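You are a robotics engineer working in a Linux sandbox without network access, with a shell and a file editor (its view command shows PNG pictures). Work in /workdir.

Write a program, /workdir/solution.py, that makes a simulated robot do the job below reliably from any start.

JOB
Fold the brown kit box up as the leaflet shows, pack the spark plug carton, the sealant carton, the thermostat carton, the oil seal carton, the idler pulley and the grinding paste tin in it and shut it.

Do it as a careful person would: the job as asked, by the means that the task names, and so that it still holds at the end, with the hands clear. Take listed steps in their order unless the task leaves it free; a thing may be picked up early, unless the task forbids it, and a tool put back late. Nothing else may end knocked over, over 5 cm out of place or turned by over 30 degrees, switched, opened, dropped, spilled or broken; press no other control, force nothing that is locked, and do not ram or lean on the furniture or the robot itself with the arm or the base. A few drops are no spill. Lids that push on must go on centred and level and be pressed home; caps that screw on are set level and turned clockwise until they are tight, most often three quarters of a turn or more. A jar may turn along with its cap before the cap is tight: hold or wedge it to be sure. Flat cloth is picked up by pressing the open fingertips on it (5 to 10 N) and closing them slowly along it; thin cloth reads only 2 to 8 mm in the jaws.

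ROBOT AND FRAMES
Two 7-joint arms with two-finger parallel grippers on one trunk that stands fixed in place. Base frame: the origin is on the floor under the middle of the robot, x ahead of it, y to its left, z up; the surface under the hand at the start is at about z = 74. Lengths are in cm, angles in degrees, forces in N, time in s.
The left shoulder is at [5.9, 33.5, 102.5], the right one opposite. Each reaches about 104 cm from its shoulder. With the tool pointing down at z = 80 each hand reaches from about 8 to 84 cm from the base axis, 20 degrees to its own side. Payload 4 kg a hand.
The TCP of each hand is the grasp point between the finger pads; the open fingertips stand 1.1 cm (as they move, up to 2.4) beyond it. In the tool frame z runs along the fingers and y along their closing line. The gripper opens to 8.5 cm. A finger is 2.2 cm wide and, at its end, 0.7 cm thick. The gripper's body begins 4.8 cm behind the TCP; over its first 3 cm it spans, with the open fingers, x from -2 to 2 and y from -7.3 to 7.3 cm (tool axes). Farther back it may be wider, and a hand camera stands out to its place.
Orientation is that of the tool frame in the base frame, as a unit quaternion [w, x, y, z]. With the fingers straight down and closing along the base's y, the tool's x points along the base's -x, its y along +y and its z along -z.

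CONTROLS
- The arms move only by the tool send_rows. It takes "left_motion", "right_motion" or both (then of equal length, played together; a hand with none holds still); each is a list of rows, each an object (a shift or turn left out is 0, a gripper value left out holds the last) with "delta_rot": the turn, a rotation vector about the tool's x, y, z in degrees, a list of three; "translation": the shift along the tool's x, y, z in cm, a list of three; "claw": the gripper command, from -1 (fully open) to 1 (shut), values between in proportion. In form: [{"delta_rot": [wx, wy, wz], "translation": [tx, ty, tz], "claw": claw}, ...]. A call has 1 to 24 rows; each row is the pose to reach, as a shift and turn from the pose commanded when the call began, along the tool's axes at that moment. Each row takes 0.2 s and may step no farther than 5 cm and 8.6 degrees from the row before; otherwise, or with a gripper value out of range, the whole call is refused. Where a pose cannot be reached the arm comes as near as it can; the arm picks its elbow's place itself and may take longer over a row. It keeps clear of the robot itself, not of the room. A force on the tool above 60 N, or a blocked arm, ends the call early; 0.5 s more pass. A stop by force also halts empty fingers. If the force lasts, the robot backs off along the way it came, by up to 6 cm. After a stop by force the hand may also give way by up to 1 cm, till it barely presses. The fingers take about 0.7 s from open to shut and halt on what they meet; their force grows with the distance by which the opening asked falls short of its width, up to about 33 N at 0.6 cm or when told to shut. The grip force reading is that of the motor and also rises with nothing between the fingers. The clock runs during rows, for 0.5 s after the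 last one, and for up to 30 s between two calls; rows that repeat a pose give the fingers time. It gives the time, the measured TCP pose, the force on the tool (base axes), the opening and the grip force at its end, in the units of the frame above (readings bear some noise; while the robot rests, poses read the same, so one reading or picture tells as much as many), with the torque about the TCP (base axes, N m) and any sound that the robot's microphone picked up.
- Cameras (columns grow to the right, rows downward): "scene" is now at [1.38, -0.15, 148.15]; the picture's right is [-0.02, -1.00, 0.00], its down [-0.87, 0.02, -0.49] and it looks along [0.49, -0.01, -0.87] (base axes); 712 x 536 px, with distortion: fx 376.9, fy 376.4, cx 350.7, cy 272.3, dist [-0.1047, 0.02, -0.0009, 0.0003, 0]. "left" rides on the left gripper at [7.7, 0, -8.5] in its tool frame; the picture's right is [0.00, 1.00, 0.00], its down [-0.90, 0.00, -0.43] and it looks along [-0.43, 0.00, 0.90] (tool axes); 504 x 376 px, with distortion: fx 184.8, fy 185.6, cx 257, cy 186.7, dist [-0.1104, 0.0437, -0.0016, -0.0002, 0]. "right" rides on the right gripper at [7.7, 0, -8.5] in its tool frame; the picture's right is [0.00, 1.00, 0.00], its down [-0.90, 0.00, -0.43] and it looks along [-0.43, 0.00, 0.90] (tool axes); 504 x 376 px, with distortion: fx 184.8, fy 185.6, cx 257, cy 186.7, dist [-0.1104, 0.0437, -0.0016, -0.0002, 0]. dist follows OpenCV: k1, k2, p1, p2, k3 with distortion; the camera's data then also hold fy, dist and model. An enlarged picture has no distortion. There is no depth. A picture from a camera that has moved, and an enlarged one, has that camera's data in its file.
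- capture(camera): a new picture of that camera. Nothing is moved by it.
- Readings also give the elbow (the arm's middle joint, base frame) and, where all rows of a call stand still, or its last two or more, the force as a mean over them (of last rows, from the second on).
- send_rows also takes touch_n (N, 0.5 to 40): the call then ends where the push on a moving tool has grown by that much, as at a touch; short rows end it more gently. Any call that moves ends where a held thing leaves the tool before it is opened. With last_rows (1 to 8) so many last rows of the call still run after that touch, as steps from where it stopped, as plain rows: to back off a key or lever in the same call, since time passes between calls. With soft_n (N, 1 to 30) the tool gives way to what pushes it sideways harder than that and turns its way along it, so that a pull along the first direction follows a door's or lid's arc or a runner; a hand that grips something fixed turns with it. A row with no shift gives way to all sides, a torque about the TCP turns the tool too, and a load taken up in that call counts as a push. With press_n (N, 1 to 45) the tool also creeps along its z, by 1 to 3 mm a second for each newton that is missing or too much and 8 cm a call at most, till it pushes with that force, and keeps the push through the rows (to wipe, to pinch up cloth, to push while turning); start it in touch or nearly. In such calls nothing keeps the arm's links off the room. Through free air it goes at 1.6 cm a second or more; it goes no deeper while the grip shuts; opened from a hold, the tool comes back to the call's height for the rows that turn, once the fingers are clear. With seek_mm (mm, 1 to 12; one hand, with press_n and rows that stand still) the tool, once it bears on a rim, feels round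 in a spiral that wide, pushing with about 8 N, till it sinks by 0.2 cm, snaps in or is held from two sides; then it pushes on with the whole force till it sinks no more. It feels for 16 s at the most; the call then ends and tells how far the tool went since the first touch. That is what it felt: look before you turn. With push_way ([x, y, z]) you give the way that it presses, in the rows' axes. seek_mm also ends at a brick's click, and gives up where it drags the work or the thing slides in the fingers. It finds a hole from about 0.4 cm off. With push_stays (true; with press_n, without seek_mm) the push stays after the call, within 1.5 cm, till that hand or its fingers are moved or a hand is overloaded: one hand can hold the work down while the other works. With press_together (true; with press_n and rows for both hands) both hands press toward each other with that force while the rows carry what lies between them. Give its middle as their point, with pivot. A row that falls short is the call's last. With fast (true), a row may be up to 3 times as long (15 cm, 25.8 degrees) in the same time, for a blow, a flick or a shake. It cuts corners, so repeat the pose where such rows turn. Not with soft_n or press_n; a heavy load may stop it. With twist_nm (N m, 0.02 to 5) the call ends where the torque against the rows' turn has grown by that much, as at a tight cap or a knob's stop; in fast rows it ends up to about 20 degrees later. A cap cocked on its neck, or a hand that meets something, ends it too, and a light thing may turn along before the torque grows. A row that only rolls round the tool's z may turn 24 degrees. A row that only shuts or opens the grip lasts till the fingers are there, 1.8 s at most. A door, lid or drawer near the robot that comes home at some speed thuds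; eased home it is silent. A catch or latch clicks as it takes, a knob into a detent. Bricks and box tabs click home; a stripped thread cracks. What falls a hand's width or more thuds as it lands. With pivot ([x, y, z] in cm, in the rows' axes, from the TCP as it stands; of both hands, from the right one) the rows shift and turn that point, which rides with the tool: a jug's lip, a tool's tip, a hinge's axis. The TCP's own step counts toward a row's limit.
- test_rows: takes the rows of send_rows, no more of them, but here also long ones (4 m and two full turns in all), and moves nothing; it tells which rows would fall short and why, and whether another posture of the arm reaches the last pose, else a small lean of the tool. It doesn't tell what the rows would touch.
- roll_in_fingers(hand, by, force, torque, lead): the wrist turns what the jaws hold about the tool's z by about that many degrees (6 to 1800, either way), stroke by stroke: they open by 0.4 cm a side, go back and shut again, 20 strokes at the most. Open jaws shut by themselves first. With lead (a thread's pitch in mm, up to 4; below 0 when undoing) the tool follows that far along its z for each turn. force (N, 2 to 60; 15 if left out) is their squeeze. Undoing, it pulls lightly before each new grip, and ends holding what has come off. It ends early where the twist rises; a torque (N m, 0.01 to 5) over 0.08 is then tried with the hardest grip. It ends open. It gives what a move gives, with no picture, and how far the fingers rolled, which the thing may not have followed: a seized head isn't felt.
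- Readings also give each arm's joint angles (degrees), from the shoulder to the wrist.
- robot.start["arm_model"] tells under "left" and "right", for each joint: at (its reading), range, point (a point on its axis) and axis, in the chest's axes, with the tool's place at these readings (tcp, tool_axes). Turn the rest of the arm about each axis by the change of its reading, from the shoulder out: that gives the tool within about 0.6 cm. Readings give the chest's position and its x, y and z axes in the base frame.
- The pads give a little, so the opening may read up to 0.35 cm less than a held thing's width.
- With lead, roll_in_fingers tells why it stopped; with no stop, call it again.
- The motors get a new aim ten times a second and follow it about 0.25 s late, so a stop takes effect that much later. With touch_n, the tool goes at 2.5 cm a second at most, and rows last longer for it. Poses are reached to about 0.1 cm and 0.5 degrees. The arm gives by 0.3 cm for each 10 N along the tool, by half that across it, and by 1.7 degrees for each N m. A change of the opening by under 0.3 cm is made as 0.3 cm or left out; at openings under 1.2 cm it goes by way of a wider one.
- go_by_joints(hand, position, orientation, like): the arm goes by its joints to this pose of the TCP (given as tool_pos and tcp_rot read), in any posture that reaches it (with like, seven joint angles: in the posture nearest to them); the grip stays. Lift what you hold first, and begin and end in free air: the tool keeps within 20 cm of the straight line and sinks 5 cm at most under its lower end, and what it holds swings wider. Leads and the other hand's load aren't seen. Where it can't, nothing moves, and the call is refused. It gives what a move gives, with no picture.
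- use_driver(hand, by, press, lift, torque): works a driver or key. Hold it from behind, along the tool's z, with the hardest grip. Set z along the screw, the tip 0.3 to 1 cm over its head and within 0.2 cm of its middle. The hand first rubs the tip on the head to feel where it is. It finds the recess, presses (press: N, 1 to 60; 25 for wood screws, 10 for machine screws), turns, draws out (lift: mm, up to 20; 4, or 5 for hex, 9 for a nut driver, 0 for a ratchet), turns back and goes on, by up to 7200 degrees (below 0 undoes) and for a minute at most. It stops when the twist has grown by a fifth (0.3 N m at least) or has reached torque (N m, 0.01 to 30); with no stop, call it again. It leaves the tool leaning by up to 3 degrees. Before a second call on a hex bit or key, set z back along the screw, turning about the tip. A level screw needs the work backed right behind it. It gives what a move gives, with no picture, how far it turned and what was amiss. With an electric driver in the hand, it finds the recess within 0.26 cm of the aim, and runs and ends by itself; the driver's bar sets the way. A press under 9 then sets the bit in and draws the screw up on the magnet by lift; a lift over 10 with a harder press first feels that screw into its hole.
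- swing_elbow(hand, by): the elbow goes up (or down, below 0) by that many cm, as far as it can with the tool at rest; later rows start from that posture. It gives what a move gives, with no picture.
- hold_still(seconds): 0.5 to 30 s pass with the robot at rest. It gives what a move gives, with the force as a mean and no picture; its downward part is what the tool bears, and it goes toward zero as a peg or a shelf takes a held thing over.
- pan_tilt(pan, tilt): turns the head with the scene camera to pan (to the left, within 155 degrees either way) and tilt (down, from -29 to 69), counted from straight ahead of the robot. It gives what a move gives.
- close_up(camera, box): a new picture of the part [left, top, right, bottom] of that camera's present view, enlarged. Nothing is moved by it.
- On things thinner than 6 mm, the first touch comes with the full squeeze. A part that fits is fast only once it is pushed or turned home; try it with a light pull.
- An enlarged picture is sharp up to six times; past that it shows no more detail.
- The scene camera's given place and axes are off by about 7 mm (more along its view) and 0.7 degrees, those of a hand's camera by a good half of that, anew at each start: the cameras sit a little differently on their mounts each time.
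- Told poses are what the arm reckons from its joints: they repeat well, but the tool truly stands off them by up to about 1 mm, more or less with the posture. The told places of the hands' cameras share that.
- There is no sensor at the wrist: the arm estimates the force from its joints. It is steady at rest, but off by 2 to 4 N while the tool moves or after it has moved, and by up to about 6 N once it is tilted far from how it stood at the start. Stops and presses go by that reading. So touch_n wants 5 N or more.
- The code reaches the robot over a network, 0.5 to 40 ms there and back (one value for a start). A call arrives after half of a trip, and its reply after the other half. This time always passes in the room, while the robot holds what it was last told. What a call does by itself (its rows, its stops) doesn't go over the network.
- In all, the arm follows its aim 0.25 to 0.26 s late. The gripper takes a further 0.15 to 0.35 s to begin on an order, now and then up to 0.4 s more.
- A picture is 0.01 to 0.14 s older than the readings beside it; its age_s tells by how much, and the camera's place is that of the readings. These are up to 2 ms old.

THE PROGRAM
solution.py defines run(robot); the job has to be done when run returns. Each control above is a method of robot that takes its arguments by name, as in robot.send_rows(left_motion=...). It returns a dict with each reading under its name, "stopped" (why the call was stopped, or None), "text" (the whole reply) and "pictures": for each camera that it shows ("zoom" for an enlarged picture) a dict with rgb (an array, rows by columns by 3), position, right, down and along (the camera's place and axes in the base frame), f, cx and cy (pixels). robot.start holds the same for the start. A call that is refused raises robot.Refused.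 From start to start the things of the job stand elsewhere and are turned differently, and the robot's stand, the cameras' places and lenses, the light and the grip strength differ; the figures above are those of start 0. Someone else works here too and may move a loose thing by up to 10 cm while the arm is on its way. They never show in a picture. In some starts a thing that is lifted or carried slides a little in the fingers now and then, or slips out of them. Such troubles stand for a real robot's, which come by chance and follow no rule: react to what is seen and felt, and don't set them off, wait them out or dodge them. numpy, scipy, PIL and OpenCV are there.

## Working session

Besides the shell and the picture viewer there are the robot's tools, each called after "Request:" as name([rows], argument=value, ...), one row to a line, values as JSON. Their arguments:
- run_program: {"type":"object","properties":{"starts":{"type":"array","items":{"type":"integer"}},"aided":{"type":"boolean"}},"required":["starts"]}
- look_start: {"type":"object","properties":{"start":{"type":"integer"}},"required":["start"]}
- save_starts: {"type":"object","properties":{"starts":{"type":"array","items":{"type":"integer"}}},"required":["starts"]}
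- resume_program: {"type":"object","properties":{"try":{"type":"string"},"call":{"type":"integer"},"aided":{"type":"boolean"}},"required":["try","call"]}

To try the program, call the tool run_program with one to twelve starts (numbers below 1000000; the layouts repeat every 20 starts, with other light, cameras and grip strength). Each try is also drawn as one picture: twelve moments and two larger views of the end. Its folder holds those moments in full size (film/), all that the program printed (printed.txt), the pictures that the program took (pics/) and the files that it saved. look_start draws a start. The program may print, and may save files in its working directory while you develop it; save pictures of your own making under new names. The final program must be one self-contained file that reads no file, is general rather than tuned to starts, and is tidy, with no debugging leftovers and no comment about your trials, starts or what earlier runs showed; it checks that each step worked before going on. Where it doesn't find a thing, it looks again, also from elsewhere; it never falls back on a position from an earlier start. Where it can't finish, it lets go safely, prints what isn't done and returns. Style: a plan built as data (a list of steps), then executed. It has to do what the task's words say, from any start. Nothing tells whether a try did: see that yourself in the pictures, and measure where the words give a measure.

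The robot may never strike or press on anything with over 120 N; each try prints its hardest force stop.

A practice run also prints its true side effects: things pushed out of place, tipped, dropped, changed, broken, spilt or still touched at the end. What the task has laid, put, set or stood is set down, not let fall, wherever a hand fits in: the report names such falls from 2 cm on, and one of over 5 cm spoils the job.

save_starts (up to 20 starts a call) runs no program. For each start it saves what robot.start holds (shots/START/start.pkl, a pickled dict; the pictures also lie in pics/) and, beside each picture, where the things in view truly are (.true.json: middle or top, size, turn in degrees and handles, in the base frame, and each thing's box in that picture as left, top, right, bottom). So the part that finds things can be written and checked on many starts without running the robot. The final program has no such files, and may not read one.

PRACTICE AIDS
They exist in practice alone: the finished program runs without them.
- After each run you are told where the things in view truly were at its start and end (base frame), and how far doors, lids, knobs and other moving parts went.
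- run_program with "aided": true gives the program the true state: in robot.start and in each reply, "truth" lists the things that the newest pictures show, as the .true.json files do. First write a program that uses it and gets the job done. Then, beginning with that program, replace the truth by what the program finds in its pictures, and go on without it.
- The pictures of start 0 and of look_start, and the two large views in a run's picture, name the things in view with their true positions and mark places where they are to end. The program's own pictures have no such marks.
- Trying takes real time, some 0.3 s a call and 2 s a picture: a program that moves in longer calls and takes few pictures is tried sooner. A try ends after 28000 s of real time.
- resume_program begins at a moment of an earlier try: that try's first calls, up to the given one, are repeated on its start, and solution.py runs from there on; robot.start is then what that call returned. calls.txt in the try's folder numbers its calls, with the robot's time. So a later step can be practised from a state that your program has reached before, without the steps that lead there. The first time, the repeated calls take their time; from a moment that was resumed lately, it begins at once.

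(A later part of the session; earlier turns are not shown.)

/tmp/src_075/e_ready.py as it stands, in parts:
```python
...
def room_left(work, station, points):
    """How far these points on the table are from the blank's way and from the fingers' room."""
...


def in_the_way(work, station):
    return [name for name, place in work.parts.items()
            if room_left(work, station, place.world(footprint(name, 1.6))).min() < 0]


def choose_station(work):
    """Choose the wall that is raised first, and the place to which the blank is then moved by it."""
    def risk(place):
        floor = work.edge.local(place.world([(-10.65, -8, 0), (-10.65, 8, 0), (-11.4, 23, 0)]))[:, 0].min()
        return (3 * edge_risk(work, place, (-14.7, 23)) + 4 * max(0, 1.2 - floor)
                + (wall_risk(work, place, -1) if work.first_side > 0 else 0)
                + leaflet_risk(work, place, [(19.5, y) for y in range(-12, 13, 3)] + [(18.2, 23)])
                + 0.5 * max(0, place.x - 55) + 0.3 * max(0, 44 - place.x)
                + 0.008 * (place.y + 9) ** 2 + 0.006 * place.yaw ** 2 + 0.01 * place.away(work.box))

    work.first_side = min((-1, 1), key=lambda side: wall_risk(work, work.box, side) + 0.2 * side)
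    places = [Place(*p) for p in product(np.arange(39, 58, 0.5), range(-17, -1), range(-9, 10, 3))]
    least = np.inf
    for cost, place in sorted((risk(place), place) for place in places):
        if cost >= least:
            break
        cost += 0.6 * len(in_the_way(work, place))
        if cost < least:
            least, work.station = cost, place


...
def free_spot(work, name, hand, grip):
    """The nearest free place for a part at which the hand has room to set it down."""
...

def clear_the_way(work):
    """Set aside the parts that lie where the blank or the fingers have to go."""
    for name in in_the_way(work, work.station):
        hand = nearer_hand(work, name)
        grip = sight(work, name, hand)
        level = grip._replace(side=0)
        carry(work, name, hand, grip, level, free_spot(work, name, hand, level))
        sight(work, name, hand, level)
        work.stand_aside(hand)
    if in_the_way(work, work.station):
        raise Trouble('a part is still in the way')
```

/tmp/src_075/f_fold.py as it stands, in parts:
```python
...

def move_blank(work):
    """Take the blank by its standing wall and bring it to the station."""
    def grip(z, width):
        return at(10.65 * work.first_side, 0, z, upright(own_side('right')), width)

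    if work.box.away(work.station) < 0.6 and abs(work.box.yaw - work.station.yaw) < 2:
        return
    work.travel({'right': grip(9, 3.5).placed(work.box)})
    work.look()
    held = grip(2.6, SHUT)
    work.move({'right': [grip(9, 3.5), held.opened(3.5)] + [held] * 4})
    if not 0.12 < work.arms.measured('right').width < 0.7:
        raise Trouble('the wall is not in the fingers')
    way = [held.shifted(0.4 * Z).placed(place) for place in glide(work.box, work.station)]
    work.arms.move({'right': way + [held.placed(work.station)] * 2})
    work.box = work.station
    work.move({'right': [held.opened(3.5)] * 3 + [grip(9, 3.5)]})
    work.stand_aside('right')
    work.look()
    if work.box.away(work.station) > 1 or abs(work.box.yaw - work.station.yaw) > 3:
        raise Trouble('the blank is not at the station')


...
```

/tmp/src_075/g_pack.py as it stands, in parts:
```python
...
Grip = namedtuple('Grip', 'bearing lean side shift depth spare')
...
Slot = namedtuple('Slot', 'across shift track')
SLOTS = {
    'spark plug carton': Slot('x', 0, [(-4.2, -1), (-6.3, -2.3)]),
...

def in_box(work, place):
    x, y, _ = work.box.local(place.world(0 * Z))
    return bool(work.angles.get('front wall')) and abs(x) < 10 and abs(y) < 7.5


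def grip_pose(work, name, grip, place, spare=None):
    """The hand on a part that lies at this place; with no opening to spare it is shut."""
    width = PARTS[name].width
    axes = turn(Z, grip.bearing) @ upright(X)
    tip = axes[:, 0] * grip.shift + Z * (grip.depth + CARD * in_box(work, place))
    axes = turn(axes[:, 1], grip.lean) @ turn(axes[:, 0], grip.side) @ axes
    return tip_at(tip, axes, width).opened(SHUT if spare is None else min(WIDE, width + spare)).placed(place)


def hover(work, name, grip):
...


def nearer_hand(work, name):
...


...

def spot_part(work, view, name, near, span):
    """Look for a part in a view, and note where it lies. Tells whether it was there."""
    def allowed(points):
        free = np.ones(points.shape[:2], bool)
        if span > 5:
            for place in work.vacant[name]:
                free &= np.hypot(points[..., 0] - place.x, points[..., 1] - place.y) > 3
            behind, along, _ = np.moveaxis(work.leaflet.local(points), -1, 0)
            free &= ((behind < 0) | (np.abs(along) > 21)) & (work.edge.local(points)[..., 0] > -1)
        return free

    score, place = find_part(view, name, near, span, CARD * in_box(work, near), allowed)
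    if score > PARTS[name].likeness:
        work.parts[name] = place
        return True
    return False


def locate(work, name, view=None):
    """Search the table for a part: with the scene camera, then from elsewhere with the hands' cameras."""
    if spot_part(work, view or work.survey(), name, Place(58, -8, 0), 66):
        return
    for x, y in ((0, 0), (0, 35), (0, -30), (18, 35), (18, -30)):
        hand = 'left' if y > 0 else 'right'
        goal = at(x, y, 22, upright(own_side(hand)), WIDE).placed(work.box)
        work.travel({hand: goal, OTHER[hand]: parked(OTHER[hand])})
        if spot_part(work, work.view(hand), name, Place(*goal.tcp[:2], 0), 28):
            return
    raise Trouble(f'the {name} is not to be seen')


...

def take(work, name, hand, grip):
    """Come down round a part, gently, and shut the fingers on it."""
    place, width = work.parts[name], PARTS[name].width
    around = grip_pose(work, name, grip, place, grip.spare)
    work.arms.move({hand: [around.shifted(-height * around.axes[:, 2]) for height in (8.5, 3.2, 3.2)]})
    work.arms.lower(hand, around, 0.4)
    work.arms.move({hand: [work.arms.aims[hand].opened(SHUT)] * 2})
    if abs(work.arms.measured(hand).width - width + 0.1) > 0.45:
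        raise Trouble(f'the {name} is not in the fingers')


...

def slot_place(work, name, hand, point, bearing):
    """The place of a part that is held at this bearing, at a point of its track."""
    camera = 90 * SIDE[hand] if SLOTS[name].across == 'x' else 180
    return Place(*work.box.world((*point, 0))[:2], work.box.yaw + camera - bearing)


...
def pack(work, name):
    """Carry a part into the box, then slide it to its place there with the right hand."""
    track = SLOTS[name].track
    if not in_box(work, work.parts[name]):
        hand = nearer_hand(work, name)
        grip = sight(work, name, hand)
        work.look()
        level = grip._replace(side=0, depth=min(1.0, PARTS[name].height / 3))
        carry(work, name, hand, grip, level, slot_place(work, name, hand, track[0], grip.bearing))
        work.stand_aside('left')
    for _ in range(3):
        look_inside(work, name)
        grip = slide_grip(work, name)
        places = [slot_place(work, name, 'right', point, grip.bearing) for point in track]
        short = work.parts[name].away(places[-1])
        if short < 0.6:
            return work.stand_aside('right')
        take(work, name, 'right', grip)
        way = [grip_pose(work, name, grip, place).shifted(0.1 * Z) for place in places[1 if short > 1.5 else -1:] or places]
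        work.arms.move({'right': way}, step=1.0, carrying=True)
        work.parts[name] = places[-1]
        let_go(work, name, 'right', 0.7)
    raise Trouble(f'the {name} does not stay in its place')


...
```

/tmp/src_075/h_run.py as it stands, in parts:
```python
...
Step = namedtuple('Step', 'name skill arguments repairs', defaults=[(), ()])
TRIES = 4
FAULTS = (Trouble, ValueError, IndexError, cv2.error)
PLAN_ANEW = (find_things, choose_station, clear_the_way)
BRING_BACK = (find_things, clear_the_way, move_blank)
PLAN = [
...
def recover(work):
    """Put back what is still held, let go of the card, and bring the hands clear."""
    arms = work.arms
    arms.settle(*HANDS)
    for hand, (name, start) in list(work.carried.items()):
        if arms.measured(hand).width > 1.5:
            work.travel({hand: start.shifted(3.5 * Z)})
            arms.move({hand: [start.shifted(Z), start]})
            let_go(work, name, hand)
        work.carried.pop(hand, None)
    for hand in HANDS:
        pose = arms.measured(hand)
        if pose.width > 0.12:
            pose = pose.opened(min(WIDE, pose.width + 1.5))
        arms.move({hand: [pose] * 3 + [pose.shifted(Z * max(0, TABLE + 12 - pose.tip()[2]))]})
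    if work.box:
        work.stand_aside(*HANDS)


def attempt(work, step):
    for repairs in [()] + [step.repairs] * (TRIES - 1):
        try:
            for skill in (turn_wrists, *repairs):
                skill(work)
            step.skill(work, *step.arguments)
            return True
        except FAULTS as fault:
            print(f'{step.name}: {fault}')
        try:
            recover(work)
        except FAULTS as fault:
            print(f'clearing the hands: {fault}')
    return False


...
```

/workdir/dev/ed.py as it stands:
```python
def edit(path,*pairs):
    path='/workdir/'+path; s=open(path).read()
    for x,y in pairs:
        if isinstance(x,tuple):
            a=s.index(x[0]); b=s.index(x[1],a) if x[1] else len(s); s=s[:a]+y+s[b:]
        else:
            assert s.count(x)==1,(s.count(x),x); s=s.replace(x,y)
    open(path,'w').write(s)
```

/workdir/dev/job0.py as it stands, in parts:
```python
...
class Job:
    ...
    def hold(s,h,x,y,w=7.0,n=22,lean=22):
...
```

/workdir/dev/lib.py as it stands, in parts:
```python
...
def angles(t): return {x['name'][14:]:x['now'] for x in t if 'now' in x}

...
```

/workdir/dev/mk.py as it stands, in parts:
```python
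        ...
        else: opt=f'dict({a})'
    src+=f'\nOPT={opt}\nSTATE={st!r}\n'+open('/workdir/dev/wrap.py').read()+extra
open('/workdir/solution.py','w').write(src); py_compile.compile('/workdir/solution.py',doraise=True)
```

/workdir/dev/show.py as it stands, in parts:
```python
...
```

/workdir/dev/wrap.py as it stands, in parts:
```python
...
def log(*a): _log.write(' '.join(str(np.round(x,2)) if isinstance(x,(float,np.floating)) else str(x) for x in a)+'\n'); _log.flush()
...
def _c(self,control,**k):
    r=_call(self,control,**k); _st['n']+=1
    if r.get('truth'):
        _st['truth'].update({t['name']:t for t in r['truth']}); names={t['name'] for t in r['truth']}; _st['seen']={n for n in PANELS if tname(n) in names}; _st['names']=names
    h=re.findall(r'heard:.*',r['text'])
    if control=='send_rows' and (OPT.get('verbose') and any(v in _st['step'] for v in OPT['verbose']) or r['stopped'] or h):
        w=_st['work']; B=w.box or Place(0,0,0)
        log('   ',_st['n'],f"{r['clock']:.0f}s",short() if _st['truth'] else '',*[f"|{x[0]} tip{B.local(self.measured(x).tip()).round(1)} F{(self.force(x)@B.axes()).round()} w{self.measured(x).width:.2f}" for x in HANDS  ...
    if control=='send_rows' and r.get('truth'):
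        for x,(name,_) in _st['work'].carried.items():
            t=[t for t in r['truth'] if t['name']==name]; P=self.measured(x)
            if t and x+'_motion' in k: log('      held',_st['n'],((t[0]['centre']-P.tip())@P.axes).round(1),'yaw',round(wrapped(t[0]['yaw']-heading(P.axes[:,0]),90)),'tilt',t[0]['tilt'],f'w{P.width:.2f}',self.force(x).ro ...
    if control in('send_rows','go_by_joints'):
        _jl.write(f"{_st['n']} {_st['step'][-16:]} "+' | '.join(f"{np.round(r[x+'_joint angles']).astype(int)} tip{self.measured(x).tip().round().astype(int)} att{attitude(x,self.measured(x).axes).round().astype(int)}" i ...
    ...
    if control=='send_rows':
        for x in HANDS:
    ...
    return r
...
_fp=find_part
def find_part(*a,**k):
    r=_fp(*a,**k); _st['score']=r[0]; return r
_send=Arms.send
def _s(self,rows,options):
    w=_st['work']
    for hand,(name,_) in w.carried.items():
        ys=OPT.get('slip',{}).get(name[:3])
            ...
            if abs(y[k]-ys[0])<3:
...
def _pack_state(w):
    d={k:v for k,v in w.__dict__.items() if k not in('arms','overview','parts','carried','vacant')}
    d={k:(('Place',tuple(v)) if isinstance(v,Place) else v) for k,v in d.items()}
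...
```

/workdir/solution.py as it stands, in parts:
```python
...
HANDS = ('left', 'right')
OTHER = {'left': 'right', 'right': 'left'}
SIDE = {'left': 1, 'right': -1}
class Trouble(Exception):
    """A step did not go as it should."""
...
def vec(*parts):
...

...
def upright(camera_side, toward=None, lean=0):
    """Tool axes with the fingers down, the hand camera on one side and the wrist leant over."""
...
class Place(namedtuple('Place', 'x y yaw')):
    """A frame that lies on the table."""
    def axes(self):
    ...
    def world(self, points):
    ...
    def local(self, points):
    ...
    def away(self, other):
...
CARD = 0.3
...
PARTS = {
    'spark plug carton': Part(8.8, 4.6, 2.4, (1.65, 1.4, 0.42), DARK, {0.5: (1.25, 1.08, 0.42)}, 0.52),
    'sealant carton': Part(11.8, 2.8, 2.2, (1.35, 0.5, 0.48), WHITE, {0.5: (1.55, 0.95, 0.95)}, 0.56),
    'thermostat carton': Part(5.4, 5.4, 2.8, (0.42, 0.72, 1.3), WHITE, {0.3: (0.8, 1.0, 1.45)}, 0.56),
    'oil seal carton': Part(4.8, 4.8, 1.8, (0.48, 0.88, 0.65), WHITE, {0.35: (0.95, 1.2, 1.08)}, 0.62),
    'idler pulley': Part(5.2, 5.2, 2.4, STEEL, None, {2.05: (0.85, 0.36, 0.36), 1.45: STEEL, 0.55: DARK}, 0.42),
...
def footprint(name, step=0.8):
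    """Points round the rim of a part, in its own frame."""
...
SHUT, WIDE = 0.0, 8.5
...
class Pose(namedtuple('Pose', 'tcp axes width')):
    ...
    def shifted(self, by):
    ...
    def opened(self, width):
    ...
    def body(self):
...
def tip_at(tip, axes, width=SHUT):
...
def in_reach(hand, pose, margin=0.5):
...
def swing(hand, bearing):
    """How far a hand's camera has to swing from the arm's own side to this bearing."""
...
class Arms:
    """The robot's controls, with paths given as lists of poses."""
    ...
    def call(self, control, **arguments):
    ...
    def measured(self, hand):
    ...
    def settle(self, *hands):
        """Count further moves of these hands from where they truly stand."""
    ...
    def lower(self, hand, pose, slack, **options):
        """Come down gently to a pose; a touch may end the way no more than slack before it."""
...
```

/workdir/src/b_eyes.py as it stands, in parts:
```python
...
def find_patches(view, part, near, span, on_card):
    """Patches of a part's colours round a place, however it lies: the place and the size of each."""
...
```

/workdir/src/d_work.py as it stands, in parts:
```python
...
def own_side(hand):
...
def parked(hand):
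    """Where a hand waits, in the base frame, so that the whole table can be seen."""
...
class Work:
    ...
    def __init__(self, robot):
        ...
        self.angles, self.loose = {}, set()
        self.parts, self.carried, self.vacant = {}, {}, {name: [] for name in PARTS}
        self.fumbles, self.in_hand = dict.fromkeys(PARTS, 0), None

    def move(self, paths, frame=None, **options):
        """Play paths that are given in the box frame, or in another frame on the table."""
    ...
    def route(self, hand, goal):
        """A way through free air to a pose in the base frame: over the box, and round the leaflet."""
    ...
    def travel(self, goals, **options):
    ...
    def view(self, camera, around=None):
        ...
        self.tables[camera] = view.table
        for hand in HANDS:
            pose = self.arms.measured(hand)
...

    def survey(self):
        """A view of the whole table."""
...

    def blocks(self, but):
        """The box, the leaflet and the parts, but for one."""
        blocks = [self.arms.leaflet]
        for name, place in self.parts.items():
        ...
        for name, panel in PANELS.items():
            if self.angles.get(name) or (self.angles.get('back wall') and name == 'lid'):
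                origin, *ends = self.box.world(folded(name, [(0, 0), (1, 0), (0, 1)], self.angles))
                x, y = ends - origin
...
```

```bash
cd /workdir; cat > /tmp/e.py <<'EOF'
import sys; sys.path.insert(0,'/workdir/dev')
from ed import edit
edit('src/d_work.py',
("        self.parts, self.carried, self.vacant = {}, {}, {name: [] for name in PARTS}\n        self.fumbles, self.in_hand = dict.fromkeys(PARTS, 0), None\n",
 "        self.parts, self.vacant, self.fumbled = {}, {name: [] for name in PARTS}, set()\n        self.held = self.suspect = None\n"))
edit('src/g_pack.py',
(("def in_box(","def grip_pose("),'''def within_walls(work, points):
    inside = np.all(np.abs(work.box.local(points)[..., :2]) < (10, 7.3), -1)
    return inside & bool(work.angles.get('front wall'))


def in_box(work, place):
    return within_walls(work, place.world(0 * Z))


'''),
(("def spot_part(","def locate("),'''def on_table(work, points):
    """Which points are neither before the table's edge nor behind the leaflet."""
    behind, along, _ = np.moveaxis(work.leaflet.local(points), -1, 0)
    return ((behind < 0) | (np.abs(along) > 21)) & (work.edge.local(points)[..., 0] > -1)


def spot_part(work, view, name, near, span, surer=0.0):
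    """Look for a part that lies flat in a view, and note its place. Tells whether it was there."""
    def allowed(points):
        taken = [np.hypot(points[..., 0] - place.x, points[..., 1] - place.y) < 3 for place in work.vacant[name]]
        return (span <= 5) | (on_table(work, points) & ~np.any(taken, 0))

    part = PARTS[name]
    face_down = part._replace(band=part.band and part.colour, marks={})
    score, place = max(find_part(view, face, near, span, CARD * in_box(work, near), allowed)
                       for face in [part] + [face_down] * (name in work.fumbled))
    if score > part.likeness + surer:
        work.parts[name] = place
        return True
    return False


'''),
(("def take(","def slot_place("),'''def take(work, name, hand, grip, slack=0.45):
    """Come down round a part, gently, and shut the fingers on it. Gives the width that they hold."""
    around = grip_pose(work, name, grip, work.parts[name], grip.spare)
    work.arms.move({hand: [around.shifted(-height * around.axes[:, 2]) for height in (8.5, 3.2, 3.2)]})
    work.held = (name, hand, around.opened(SHUT))
    work.arms.lower(hand, around, slack)
    work.arms.move({hand: [work.arms.aims[hand].opened(SHUT)] * 2})
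    width = work.arms.measured(hand).width
    if width < EMPTY or abs(width - PARTS[name].width + 0.1) > slack:
        raise Trouble(f'the {name} is not in the fingers')
    return width


def let_go(work, hand, spare):
    pose = work.arms.aims[hand].opened(work.arms.measured(hand).width + spare)
    work.arms.move({hand: [pose] * 3 + [pose.shifted(-5 * pose.axes[:, 2])]})
    work.held = None


def carry(work, name, hand, grip, goal, slack=1.2):
    """Bring the held part to a place, with the hand as in this grip, and set it down."""
    end = grip_pose(work, name, grip, goal)
    way = [work.arms.aims[hand].shifted(Z)] + work.route(hand, end.shifted((3.3 + slack) * Z))
    work.arms.move({hand: way}, step=3.0, carrying=True)
    if work.arms.measured(hand).width < EMPTY:
        raise Trouble(f'the {name} has slipped out')
    work.arms.lower(hand, end, slack, carrying=True)
    work.parts[name] = goal
    let_go(work, hand, 1.5)


'''),
("        carry(work, name, hand, grip, level, slot_place(","        take(work, name, hand, grip)\n        carry(work, name, hand, level, slot_place("),
("let_go(work, name, 'right', 0.7)","let_go(work, 'right', 0.85)"),
("SLOTS = {","EMPTY = 1.2\nSLOTS = {"))
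open('/workdir/src/g_right.py','w').write('''
# ---------------------------------------------------------------- parts that have tumbled

def look_down(work, name):
    """A view from straight above a part's place, where its height does not shift it."""
    hand = nearer_hand(work, name)
    tip = work.parts[name].world(19 * Z) - 7.7 * own_side(hand)
    work.travel({hand: tip_at(tip, upright(own_side(hand)), WIDE), OTHER[hand]: parked(OTHER[hand])})
    return work.view(hand)


def spot_patch(work, view, name, span):
    """Look for a part's colours in a view, and note their place. Gives the size of the patch, if any."""
    near = work.parts[name]
    patches = [(place, size) for place, size in find_patches(view, PARTS[name], near, span, partial(within_walls, work))
               if on_table(work, place.world(0 * Z))
               and all(place.away(work.parts[other]) > 1.8 for other in PARTS if PARTS[other].band is None and other != name)]
    work.parts[name], size = min(patches, key=lambda patch: patch[0].away(near), default=(near, None))
    return size


def lies_clear(work, name):
    """Whether a part is out of the box, and lies on or against nothing."""
    place = work.parts[name]
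    points = place.world(np.vstack([footprint(name), 0 * Z]) + Z)
    return not in_box(work, place) and min(block.gap(points) for block in work.blocks(name)) > 0.3


def lay_flat(work, name, size):
    """Take a part as it lies, and set it down on a free spot; one that is on edge is tipped over there."""
    def cost(grip):
        across = grip.bearing % 180 > 0
        poses = [grip_pose(work, name, grip, place, spare) for spare in (grip.spare, size[across] - part.width)]
        gap = min(block.gap(pose.body()) for block in blocks for pose in poses)
        return (10 * max(0, 0.3 - gap) + 0.4 * grip.depth + 0.03 * abs(grip.lean) + across
                - 0.3 * (poses[0].width - poses[1].width) + 20 * (not in_reach(hand, poses[0])))

    part, place, blocks, hand = PARTS[name], work.parts[name], work.blocks(name), nearer_hand(work, name)
    grip = min((Grip(bearing, lean, 0, 0, depth, size[bearing % 180 > 0] + spare - part.width)
                for bearing, lean, depth, spare in product(range(0, 360, 90), (-18, 0, 18), (1, 2.2, 3.2, 5, 7, 9), (1.2, 3.6))
                if size[bearing % 180 > 0] < WIDE - 1 and swing(hand, place.yaw + bearing) <= 100), key=cost)
    work.survey()
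    work.travel({hand: hover(work, name, grip)})
    on_edge = take(work, name, hand, grip, 3.5) < (part.width + part.height) / 2 - 0.1
    level = Grip(0, 0, 50, 0, 2.5, 0) if on_edge else Grip(0, 0, 0, 0, 0.6, 0)
    work.parts[name] = place._replace(yaw=90 + 90 * SIDE[hand])
    carry(work, name, hand, level, free_spot(work, name, hand, level), 4.5)


def right_part(work):
    """See how the part lies that was last fumbled, and lay it flat and free if it is not."""
    if not work.suspect:
        return
    (name, misfit), work.suspect = work.suspect, None
    for _ in range(3):
        view = look_down(work, name)
        if not (spot_part(work, view, name, work.parts[name], 16) or spot_patch(work, view, name, 25)):
            return
        view = look_down(work, name)
        if not misfit and spot_part(work, view, name, work.parts[name], 3, 0.08) and lies_clear(work, name):
            return
        size = spot_patch(work, view, name, 9)
        if not size:
            return
        lay_flat(work, name, size)
        misfit = False
''')
edit('src/e_ready.py',
("        carry(work, name, hand, grip, level, free_spot(work, name, hand, level))\n",
 "        spot = free_spot(work, name, hand, level)\n        take(work, name, hand, grip)\n        carry(work, name, hand, level, spot)\n"),
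(("def in_the_way(","def choose_station("),'''def in_the_way(work, station, slack=0.0):
    return [name for name, place in work.parts.items()
            if room_left(work, station, place.world(footprint(name, 1.6))).min() < -slack]


'''),
("def clear_the_way(work):","def clear_the_way(work, slack=0.0):"),
("    for name in in_the_way(work, work.station):","    for name in in_the_way(work, work.station, slack):"),
("    if in_the_way(work, work.station):","    if in_the_way(work, work.station, slack):"))
edit('src/f_fold.py',
("def move_blank(work):","def move_blank(work, slack=0.6):"),
("    if work.box.away(work.station) < 0.6 and abs(work.box.yaw - work.station.yaw) < 2:","    if work.box.away(work.station) < slack and abs(work.box.yaw - work.station.yaw) < 3 * slack:"))
edit('src/h_run.py',
("TRIES = 4","TRIES = 6"),
("BRING_BACK = (find_things, clear_the_way, move_blank)","BRING_BACK = (find_things, partial(clear_the_way, slack=0.7), partial(move_blank, slack=1.8))"),
(("    arms.settle(*HANDS)\n","    for hand in HANDS:"),'''    arms.call('hold_still', seconds=1)
    arms.settle(*HANDS)
    if work.held:
        (name, hand, start), work.held = work.held, None
        pose = arms.measured(hand)
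        work.fumbled.add(name)
        work.suspect = (name, pose.width > EMPTY)
        if pose.width > EMPTY and pose.tcp[2] > start.tcp[2] + 1 and arms.aims[hand].width == SHUT:
            work.travel({hand: start.shifted(3.5 * Z)})
            arms.lower(hand, start, 3)
        work.parts[name] = Place(*arms.measured(hand).tip()[:2], 0)
'''),
("(turn_wrists, *repairs)","(turn_wrists, right_part, *repairs)"))
edit('dev/wrap.py',
("        for x,(name,_) in _st['work'].carried.items():","        for name,x,_ in [_st['work'].held]*bool(_st['work'].held):"),
("    for hand,(name,_) in w.carried.items():","    for name,hand,_ in [w.held]*bool(w.held):"),
("'parts','carried','vacant')","'parts','held','vacant')"),
("    _st['score']" if False else "    r=_fp(*a,**k); _st['score']=r[0]; return r","    r=_fp(*a,**k); _st['score']=r[0] if a[1].marks else max(r[0],_st['score']); return r"),
("_send=Arms.send\n","""_sp=spot_patch
def spot_patch(work,view,name,span):
    r=_sp(work,view,name,span); t=_st['truth'].get(name); p=work.parts[name]
    log('    patch',view.k,name[:7],r and np.round(r,1),'at',work.box.local(p.world(0*Z))[:2].round(1),*(['err',vec(p.x-t['centre'][0],p.y-t['centre'][1]).round(1),f"z{t['centre'][2]-74:.1f} tilt",t['tilt']] if t else [])); return r
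_take=take
def take(work,name,hand,grip,*a):
    if a: log('    grip',np.round(grip,1))
    return _take(work,name,hand,grip,*a)
_send=Arms.send
"""))
EOF
python3 /tmp/e.py; python3 dev/mk.py "save=1" runs/075_start158/state22.pkl; python3 -m pyflakes solution.py 2>/dev/null | head
```

```text
resume at call 228
```

Request:
resume_program(try="075_start158", call=228, aided=true)

```text
start 158: the program ran to its end; ended at 717 s after 114 calls; force stops 0; side effects: none; picture: runs/076_start158/film.png
truly, at the start (base frame, cm): brown kit box middle [59.2, -15.2, 74.1], turned 3.0 degrees; spark plug carton middle [66.8, 23.4, 75.2], turned -100.0 degrees; brown kit box inside top [59.2, -15.1, 74.3], turned 3.0 degrees; sealant carton middle [77.7, 19.1, 75.1], turned -153.0 degrees; thermostat carton middle [57.8, -60.2, 75.4], turned -71.0 degrees; oil seal carton middle [59.2, -44.7, 74.9], turned -124.0 degrees; idler pulley middle [81.6, -49.3, 75.2], turned 38.0 degrees; grinding paste tin middle [57.4, 25.8, 75.2], turned 67.0 degrees; short boot middle [46.8, -78.7, 74.9], turned 0.0 degrees; brown kit box left lid wing middle [45.7, 5.4, 74.1], turned to 0.0 degrees (shut 90.0, open 0.0); short boot middle [51.1, -84.7, 74.9], turned -180.0 degrees; brown kit box lid middle [57.9, 5.8, 74.1], turned to 0.0 degrees (shut 90.0, open 0.0); brown kit box left back ear middle [45.3, -5.3, 74.1], turned to 0.0 degrees (shut 90.0, open 0.0); brown kit box lid flap middle [57.3, 15.7, 74.1], turned to 0.0 degrees (shut 90.0, open 0.0); short boot middle [58.8, -75.2, 74.9], turned -180.0 degrees; brown kit box back wall middle [58.5, -4.4, 74.1], turned to -0.0 degrees (shut 90.0, open 0.0)
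truly, at the end (base frame, cm): brown kit box middle [57.2, -14.6, 74.1], turned 2.0 degrees; brown kit box wall top middle [57.5, -22.5, 79.5], turned to 81.0 degrees (shut 90.0, open 0.0); brown kit box front wall middle [57.5, -22.8, 76.8], turned to 89.5 degrees (shut 90.0, open 0.0); brown kit box inner wall middle [57.5, -22.1, 77.0], turned to 98.2 degrees (shut 90.0, open 0.0); brown kit box lid flap middle [57.5, -21.6, 76.8], turned to 86.0 degrees (shut 90.0, open 0.0); brown kit box left front ear middle [49.8, -22.7, 76.8], turned to 89.6 degrees (shut 90.0, open 0.0); brown kit box lid middle [57.2, -13.9, 79.2], turned to 93.8 degrees (shut 90.0, open 0.0); brown kit box right lid wing middle [67.4, -13.8, 77.2], turned to 91.0 degrees (shut 90.0, open 0.0); brown kit box right side middle [67.9, -14.2, 76.8], turned to 89.6 degrees (shut 90.0, open 0.0); brown kit box left side middle [46.6, -15.0, 76.8], turned to 89.6 degrees (shut 90.0, open 0.0); brown kit box left lid wing middle [47.0, -14.6, 77.2], turned to 89.3 degrees (shut 90.0, open 0.0); brown kit box back wall middle [56.9, -6.4, 76.8], turned to 87.7 degrees (shut 90.0, open 0.0); brown kit box left back ear middle [49.2, -7.1, 76.8], turned to 89.8 degrees (shut 90.0, open 0.0); short boot middle [58.8, -75.2, 74.9], turned -180.0 degrees; leaflet middle [97.1, -21.9, 87.3], turned -98.0 degrees
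truly, parts that move: brown kit box left lid wing turns from 90 (shut) to 0 (open) degrees: 0 at the start, 0 to 158.4 on the way, 89.3 at the end; brown kit box lid turns from 90 (shut) to 0 (open) degrees: 0 at the start, -2.2 to 93.8 on the way, 93.8 at the end; brown kit box left back ear turns from 90 (shut) to 0 (open) degrees: 0 at the start, -78.2 to 159.8 on the way, 89.8 at the end; brown kit box lid flap turns from 90 (shut) to 0 (open) degrees: 0 at the start, 0 to 117.1 on the way, 86 at the end; brown kit box back wall turns from 90 (shut) to 0 (open) degrees: -0 at the start, -0.2 to 87.7 on the way, 87.7 at the end; brown kit box left front ear turns from 90 (shut) to 0 (open) degrees: -0 at the start, -78.2 to 158.6 on the way, 89.6 at the end; brown kit box left side turns from 90 (shut) to 0 (open) degrees: 0 at the start, 0 to 161 on the way, 89.6 at the end; brown kit box front wall turns from 90 (shut) to 0 (open) degrees: -0 at the start, -0.1 to 90.5 on the way, 89.5 at the end
pack the thermostat carton: the thermostat carton is not in the fingers
pack the thermostat carton: stopped in row 10 (right hand): the held thing left the tool; the commanded pose is now the measured one
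```

```bash
cd /workdir; sed -n '1,/#23/p' runs/076_start158/log.txt | grep -v "look " | cut -c1-150
```

```text
#22 pack the thermostat carton call 228 t=509
    part 1 thermos True score 0.83 at [ 58.  -60.1] err [0.2 0.1 0. ] z1.4 tilt 0
      held 233 [-5.4 -4.4  0.3] yaw -7 tilt 0 w8.04 [ 0. -2. -1.]
      held 234 [-5.4 -4.4 -0.8] yaw -7 tilt 0 w0.00 [ 0. -2. -1.]
!! pack the thermostat carton: the thermostat carton is not in the fingers
    part 3 thermos True score 0.77 at [ 60.4 -53.5] err [-0.  0.  1.] z1.4 tilt 0
    part 4 thermos True score 0.85 at [ 60.5 -53.5] err [0.1 0.  1. ] z1.4 tilt 0
    part 5 thermos True score 0.83 at [ 60.5 -53.5] err [0.1 0.  0. ] z1.4 tilt 0
      held 247 [-0.   0.1  0.3] yaw 0 tilt 0 w8.04 [ 1. -2.  1.]
      held 248 [-0.1 -0.  -0.4] yaw 1 tilt 0 w5.40 [ 2. -2.  1.]
    249 542s FW=90 wt=81 iw=98 nw=89 nfe=90 fw=89 ffe=90 fbe=87 |r tip[  2.7 -23.3   9.1] F[-1.  1.  0.] w3.60 stopped in row 10 (right hand): the hel
      held 249 [ 3.8 -0.7  6.5] yaw 1 tilt 20 w3.60 [-1.  1.  0.]
!! pack the thermostat carton: stopped in row 10 (right hand): the held thing left the tool; the commanded pose is now the measured one
    part 7 thermos True score 0.76 at [ 62.3 -41.3] err [ 0.4  0.2 -1. ] z2.6 tilt 20
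    part 8 thermos True score 0.79 at [ 62.3 -41.2] err [ 0.4  0.3 -3. ] z2.6 tilt 20
    patch 8 thermos [3.9 5.8] at [  5.1 -26.7] err [1.2 0.3] z2.6 tilt 20
    grip [180.    0.    0.    0.    3.2   2.1]
      held 262 [0.1 1.3 1.1] yaw 3 tilt 20 w7.52 [-0. -1.  0.]
      held 263 [-0.2  0.2  0.7] yaw 4 tilt 17 w5.60 [-1. -1.  2.]
      held 264 [-0.2  0.2  0.8] yaw 4 tilt 17 w5.60 [-0. -2. -0.]
    265 577s FW=90 wt=81 iw=98 nw=89 nfe=90 fw=89 ffe=90 |r tip[ 11.1 -25.9   1.7] F[-1. -1. -2.] w5.40 stopped in row 8 (right hand): the force on th
      held 265 [-0.4  0.   0.3] yaw 0 tilt 0 w5.40 [-1. -1. -2.]
      held 266 [-0.4  0.1  5.8] yaw 0 tilt 0 w6.92 [-2. -3.  0.]
    part 10 thermos True score 0.85 at [ 68.7 -40. ] err [0.1 0.1 0. ] z1.4 tilt 0
    part 11 thermos True score 0.85 at [ 68.7 -40. ] err [0.1 0.1 0. ] z1.4 tilt 0
    part 12 thermos True score 0.80 at [ 68.7 -40. ] err [0.1 0.1 1. ] z1.4 tilt 0
      held 275 [0.  0.1 0.3] yaw -1 tilt 0 w8.04 [-2. -2. -2.]
      held 276 [ 0.  -0.  -0.5] yaw 0 tilt 0 w5.40 [-3. -2.  0.]
      held 277 [-0.  -0.1 -0.1] yaw 0 tilt 0 w5.40 [-1. -2. -2.]
      held 278 [ 0.  -0.  -0.1] yaw 0 tilt 0 w5.40 [-1. -2.  5.]
      held 279 [-0.  -0.1  4.9] yaw 0 tilt 0 w6.92 [-2. -1. -1.]
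    part 14 thermos True score 0.83 at [ 4.  -1.9] err [0.1 0.1 0. ] z1.7 tilt 0
      held 284 [0.  0.1 0.5] yaw 0 tilt 0 w6.84 [ 0. -1.  0.]
      held 285 [ 0.  -0.   0.2] yaw 0 tilt 0 w5.40 [ 0. -2. -2.]
      held 286 [ 0.1 -0.1  0.2] yaw 0 tilt 0 w5.40 [-2. -1. -1.]
      held 287 [ 0.  -0.1  5.5] yaw 0 tilt 0 w6.32 [-0. -2. -1.]
    part 15 thermos True score 0.74 at [ 6.3 -3.9] err [ 0.   0.1 -1. ] z1.7 tilt 0
#23 pack the grinding paste tin call 290 t=621
```

```bash
cd /workdir; python3 dev/mk.py "save=1,slip={'spa':[20],'idl':[-9],'sea':[12],'the':[-6],'gri':[30],'oil':[-6]}" runs/075_start163/state19.pkl
```

```text
resume at call 178
```

Request:
resume_program(try="075_start163", call=178, aided=true)

```text
start 163: the program ran to its end; ended at 597 s after 99 calls; force stops 0; side effects: none; picture: runs/077_start163/film.png
truly, at the start (base frame, cm): brown kit box middle [55.3, -21.7, 74.1], turned 28.0 degrees; spark plug carton middle [51.0, 21.3, 75.2], turned -13.0 degrees; brown kit box inside top [55.2, -21.6, 74.3], turned 28.0 degrees; sealant carton middle [50.4, 32.1, 75.1], turned -15.0 degrees; thermostat carton middle [56.6, -49.1, 75.4], turned 117.0 degrees; oil seal carton middle [68.9, -42.3, 74.9], turned -153.0 degrees; idler pulley middle [63.7, -57.9, 75.2], turned -91.0 degrees; grinding paste tin middle [65.3, 28.4, 75.2], turned -121.0 degrees; brown kit box left front ear middle [48.6, -37.4, 74.1], turned to -0.0 degrees (shut 90.0, open 0.0); brown kit box lid flap middle [40.7, 5.7, 74.1], turned to 0.0 degrees (shut 90.0, open 0.0); brown kit box left side middle [43.5, -28.0, 74.1], turned to 0.0 degrees (shut 90.0, open 0.0); brown kit box wall top middle [61.7, -33.9, 74.1], turned to -0.0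 degrees (shut 90.0, open 0.0); brown kit box front wall middle [60.3, -31.3, 74.1], turned to -0.0 degrees (shut 90.0, open 0.0); brown kit box inner wall middle [63.1, -36.5, 74.1], turned to -0.0 degrees (shut 90.0, open 0.0); brown kit box lid middle [45.4, -3.0, 74.1], turned to -0.0 degrees (shut 90.0, open 0.0); brown kit box right lid wing middle [56.0, 3.0, 74.1], turned to 0.0 degrees (shut 90.0, open 0.0)
truly, at the end (base frame, cm): brown kit box middle [78.1, 9.2, 80.4], turned 74.0 degrees; spark plug carton middle [50.3, -39.7, 75.2], turned -178.0 degrees; brown kit box inside top [77.9, 9.3, 80.4], turned 74.0 degrees; sealant carton middle [50.4, 32.1, 75.1], turned -15.0 degrees; thermostat carton middle [56.6, -49.1, 75.4], turned 117.0 degrees; oil seal carton middle [68.9, -42.3, 74.9], turned -153.0 degrees; idler pulley middle [63.7, -57.9, 75.2], turned -91.0 degrees; grinding paste tin middle [65.4, 28.9, 75.2], turned -120.0 degrees; brown kit box lid flap middle [52.4, 16.7, 76.2], turned to 65.6 degrees (shut 90.0, open 0.0); brown kit box right lid wing middle [63.6, 25.7, 75.5], turned to 40.4 degrees (shut 90.0, open 0.0); brown kit box lid middle [60.6, 14.4, 74.1], turned to 0.9 degrees (shut 90.0, open 0.0); brown kit box left lid wing middle [57.4, 4.7, 76.2], turned to 90.1 degrees (shut 90.0, open 0.0); brown kit box right back ear middle [73.3, 18.7, 76.1], turned to 86.2 degrees (shut 90.0, open 0.0); brown kit box back wall middle [70.5, 11.5, 74.2], turned to 48.4 degrees (shut 90.0, open 0.0); brown kit box right side middle [79.2, 20.1, 82.2], turned to 89.0 degrees (shut 90.0, open 0.0); brown kit box left back ear middle [69.0, 3.8, 76.1], turned to 86.3 degrees (shut 90.0, open 0.0)
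truly, parts that move: brown kit box left front ear turns from 90 (shut) to 0 (open) degrees: -0 at the start, -78.3 to 159.5 on the way, 89.6 at the end; brown kit box lid flap turns from 90 (shut) to 0 (open) degrees: 0 at the start, 0 to 118.8 on the way, 65.6 at the end; brown kit box left side turns from 90 (shut) to 0 (open) degrees: 0 at the start, 0 to 161 on the way, 89 at the end; brown kit box wall top turns from 90 (shut) to 0 (open) degrees: -0 at the start, -0.6 to 85.7 on the way, 85.4 at the end; brown kit box front wall turns from 90 (shut) to 0 (open) degrees: -0 at the start, -0.1 to 90.5 on the way, 89.5 at the end; brown kit box inner wall turns from 90 (shut) to 0 (open) degrees: -0 at the start, -0 to 128.8 on the way, 93.8 at the end; brown kit box lid turns from 90 (shut) to 0 (open) degrees: -0 at the start, -2.6 to 8.4 on the way, 0.9 at the end; brown kit box right lid wing turns from 90 (shut) to 0 (open) degrees: 0 at the start, 0 to 161.7 on the way, 40.4 at the end
pack the spark plug carton: the held thing left the tool (injected)
pack the spark plug carton: the box is not to be seen as it should be
pack the spark plug carton: the box is not to be seen as it should be
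pack the spark plug carton: the box is not to be seen as it should be
pack the spark plug carton: the box is not to be seen as it should be
pack the spark plug carton: the box is not to be seen as it should be
Not done: pack the spark plug carton
```

```bash
cd /workdir; cat > dev/tum.sh <<'EOF'
d=$(ls -d /workdir/runs/* | tail -1); echo $d
grep -v "look \|held [0-9]\|hinge" $d/log.txt | grep -v "part .* True .*tilt 0$" | sed 's/FW=.*|\([lr]\) tip/\1 tip/' | cut -c1-140
EOF
bash dev/tum.sh
```

```text
/workdir/runs/077_start163
#19 pack the spark plug carton call 178 t=402
    INJECT spark plug carton [ 9.45 21.89 20.1 ]
    185 417s l tip[ 9.4 21.8 20. ] F[ 0. -1. -3.] w0.00 heard: thud 
!! pack the spark plug carton: the held thing left the tool (injected)
    part 3 spark p False score 0.43 at [58.6 12.2] err [ 1.1  5.7 -3. ] z2.6 tilt 90
    patch 3 spark p [ 2.1 10.1] at [ 7.6 15.7] err [-0.5 -0.5] z2.6 tilt 90
    part 4 spark p False score 0.40 at [57.  6.] err [-0.5 -0.5  0.4] z2.6 tilt 90
    patch 4 spark p [3.4 9.8] at [ 8.4 16.1] err [0.2 0. ] z2.6 tilt 90
    grip [0.  0.  0.  0.  1.  2.4]
    part 6 spark p False score 0.43 at [71. 20.] err [ 1.4 -1.  15. ] z2.6 tilt 90
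    patch 6 spark p [2.2 9.8] at [20.6 30. ] err [-0.1 -0.2] z2.6 tilt 90
    part 7 spark p False score 0.43 at [69.5 20.8] err [-0.1 -0.2  0.1] z2.6 tilt 90
    patch 7 spark p [2.2 9.8] at [20.7 30. ] err [-0.1 -0.3] z2.6 tilt 90
    grip [0.  0.  0.  0.  1.  1.2]
    part 9 spark p False score 0.39 at [ 1.2 -1.2] err [0. 1. 0.] z2.3 tilt 90
    patch 9 spark p [1.8 9. ] at [ 1.2 -2.5] err [ 0.1 -0.3] z2.3 tilt 90
    part 10 spark p False score 0.38 at [ 1.2 -2.5] err [ 0.1 -0.3  0. ] z2.3 tilt 90
    patch 10 spark p [1.8 9. ] at [ 1.3 -2.4] err [ 0.2 -0.2] z2.3 tilt 90
    grip [0.  0.  0.  0.  2.2 0.8]
!! pack the spark plug carton: the box is not to be seen as it should be
!! pack the spark plug carton: the box is not to be seen as it should be
!! pack the spark plug carton: the box is not to be seen as it should be
!! pack the spark plug carton: the box is not to be seen as it should be
!! pack the spark plug carton: the box is not to be seen as it should be
!! Not done: pack the spark plug carton
```

```bash
cd /workdir; python3 dev/show.py runs/077_start163 /tmp/a.png 4 5 7 9; grep -A12 "grip \[0.  0.  0.  0.  1.  2.4" runs/077_start163/log.txt | cut -c1-150 | head -9
```

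```text
    grip [0.  0.  0.  0.  1.  2.4]
      held 198 [-0.1 -0.1 -1. ] yaw 3 tilt 90 w7.06 [1. 2. 1.]
      held 199 [-0.1 -0.1 -1.7] yaw 0 tilt 91 w2.69 [0. 4. 3.]
      held 200 [-0.  -0.1 -1.7] yaw 0 tilt 73 w2.69 [-2.  0. -1.]
      held 201 [-0.  -0.2 -1.7] yaw 0 tilt 40 w2.69 [-1. -1. -1.]
      held 202 [-0.  -0.1 -1.8] yaw 0 tilt 40 w2.69 [-2. -2. -1.]
      held 203 [1.4 0.6 4.3] yaw -15 tilt 90 w4.21 [-3.  0.  2.]
    part 6 spark p False score 0.43 at [71. 20.] err [ 1.4 -1.  15. ] z2.6 tilt 90
    patch 6 spark p [2.2 9.8] at [20.6 30. ] err [-0.1 -0.2] z2.6 tilt 90
```

View /tmp/a.png

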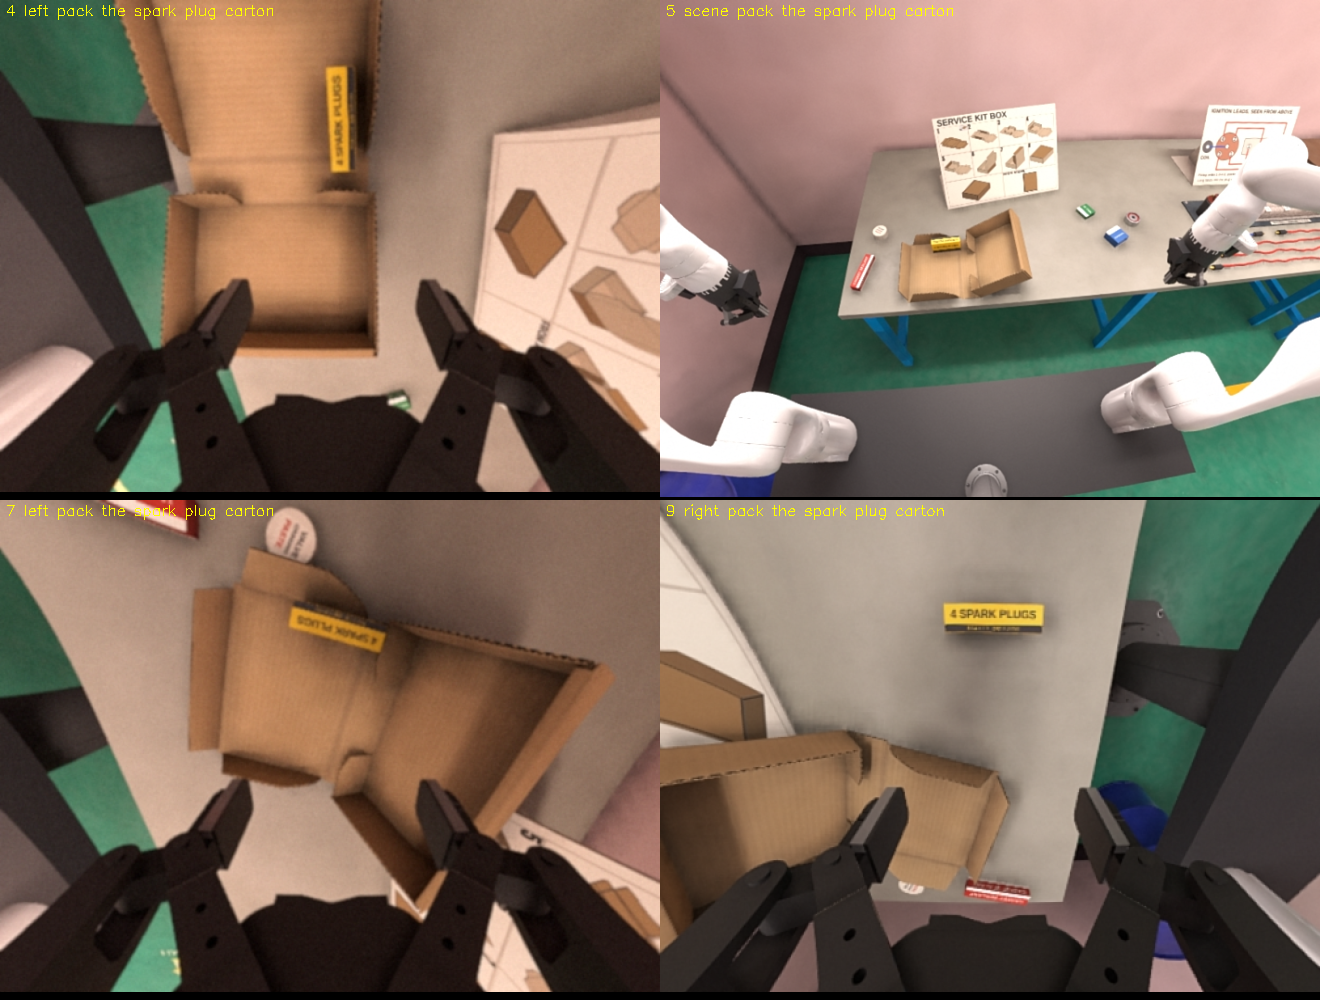

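```bash
cd /workdir; cat > /tmp/e.py <<'EOF'
import sys; sys.path.insert(0,'/workdir/dev')
from ed import edit
edit('src/d_work.py',
(("    def blocks(self, but):","        blocks = [self.arms.leaflet]"),'''    def blocks(self, but, lid_down=False):
        """The box, the leaflet and the parts, but for one."""
        angles = {**self.angles, 'back wall': 0} if lid_down else self.angles
'''),
("            if self.angles.get(name) or (self.angles.get('back wall') and name == 'lid'):","            if angles.get(name) or (angles.get('back wall') and name == 'lid'):"),
("[(0, 0), (1, 0), (0, 1)], self.angles))","[(0, 0), (1, 0), (0, 1)], angles))"))
edit('src/g_pack.py',
(("def within_walls(","def grip_pose("),'''def in_box(work, place):
    x, y, _ = work.box.local(place.world(0 * Z))
    return bool(work.angles.get('front wall')) and abs(x) < 10 and abs(y) < 7.5


'''))
edit('src/g_right.py',
("def look_down(",'''def on_card(work, points):
    """Which points are over the tray or over its open lid."""
    x, y, _ = np.moveaxis(work.box.local(points), -1, 0)
    return (np.abs(x) < 10) & (y > -7.3) & (y < 27)


def look_down('''),
("partial(within_walls, work)","partial(on_card, work)"),
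('''is out of the box, and lies on or against nothing."""
    place = work.parts[name]
    points = place.world(np.vstack([footprint(name), 0 * Z]) + Z)
    return not in_box(work, place) and min(''','''lies on the bare table, and against nothing."""
    points = work.parts[name].world(np.vstack([footprint(name), 0 * Z]) + Z)
    return not on_card(work, points[-1]) and min('''),
("0.4 * grip.depth +","0.4 * abs(grip.depth - middle) +"),
("    part, place, blocks, hand = PARTS[name], work.parts[name], work.blocks(name), nearer_hand(work, name)\n",
"""    part, place, hand = PARTS[name], work.parts[name], nearer_hand(work, name)
    # A part's weight presses the open lid down.
    blocks = work.blocks(name, lid_down=on_card(work, place.world(0 * Z)) and not in_box(work, place))
    middle = (part.width if size[0] < part.height + 0.7 else part.height) / 2
"""),
("(1, 2.2, 3.2, 5, 7, 9)","(1, 1.6, 2.4, 3.2, 4.8)"))
EOF
python3 /tmp/e.py;  python3 dev/mk.py "save=1,slip={'spa':[14],'idl':[-9],'sea':[19],'the':[-6],'gri':[27],'oil':[-6]}" runs/075_start163/state19.pkl
```

```text
resume at call 178
```

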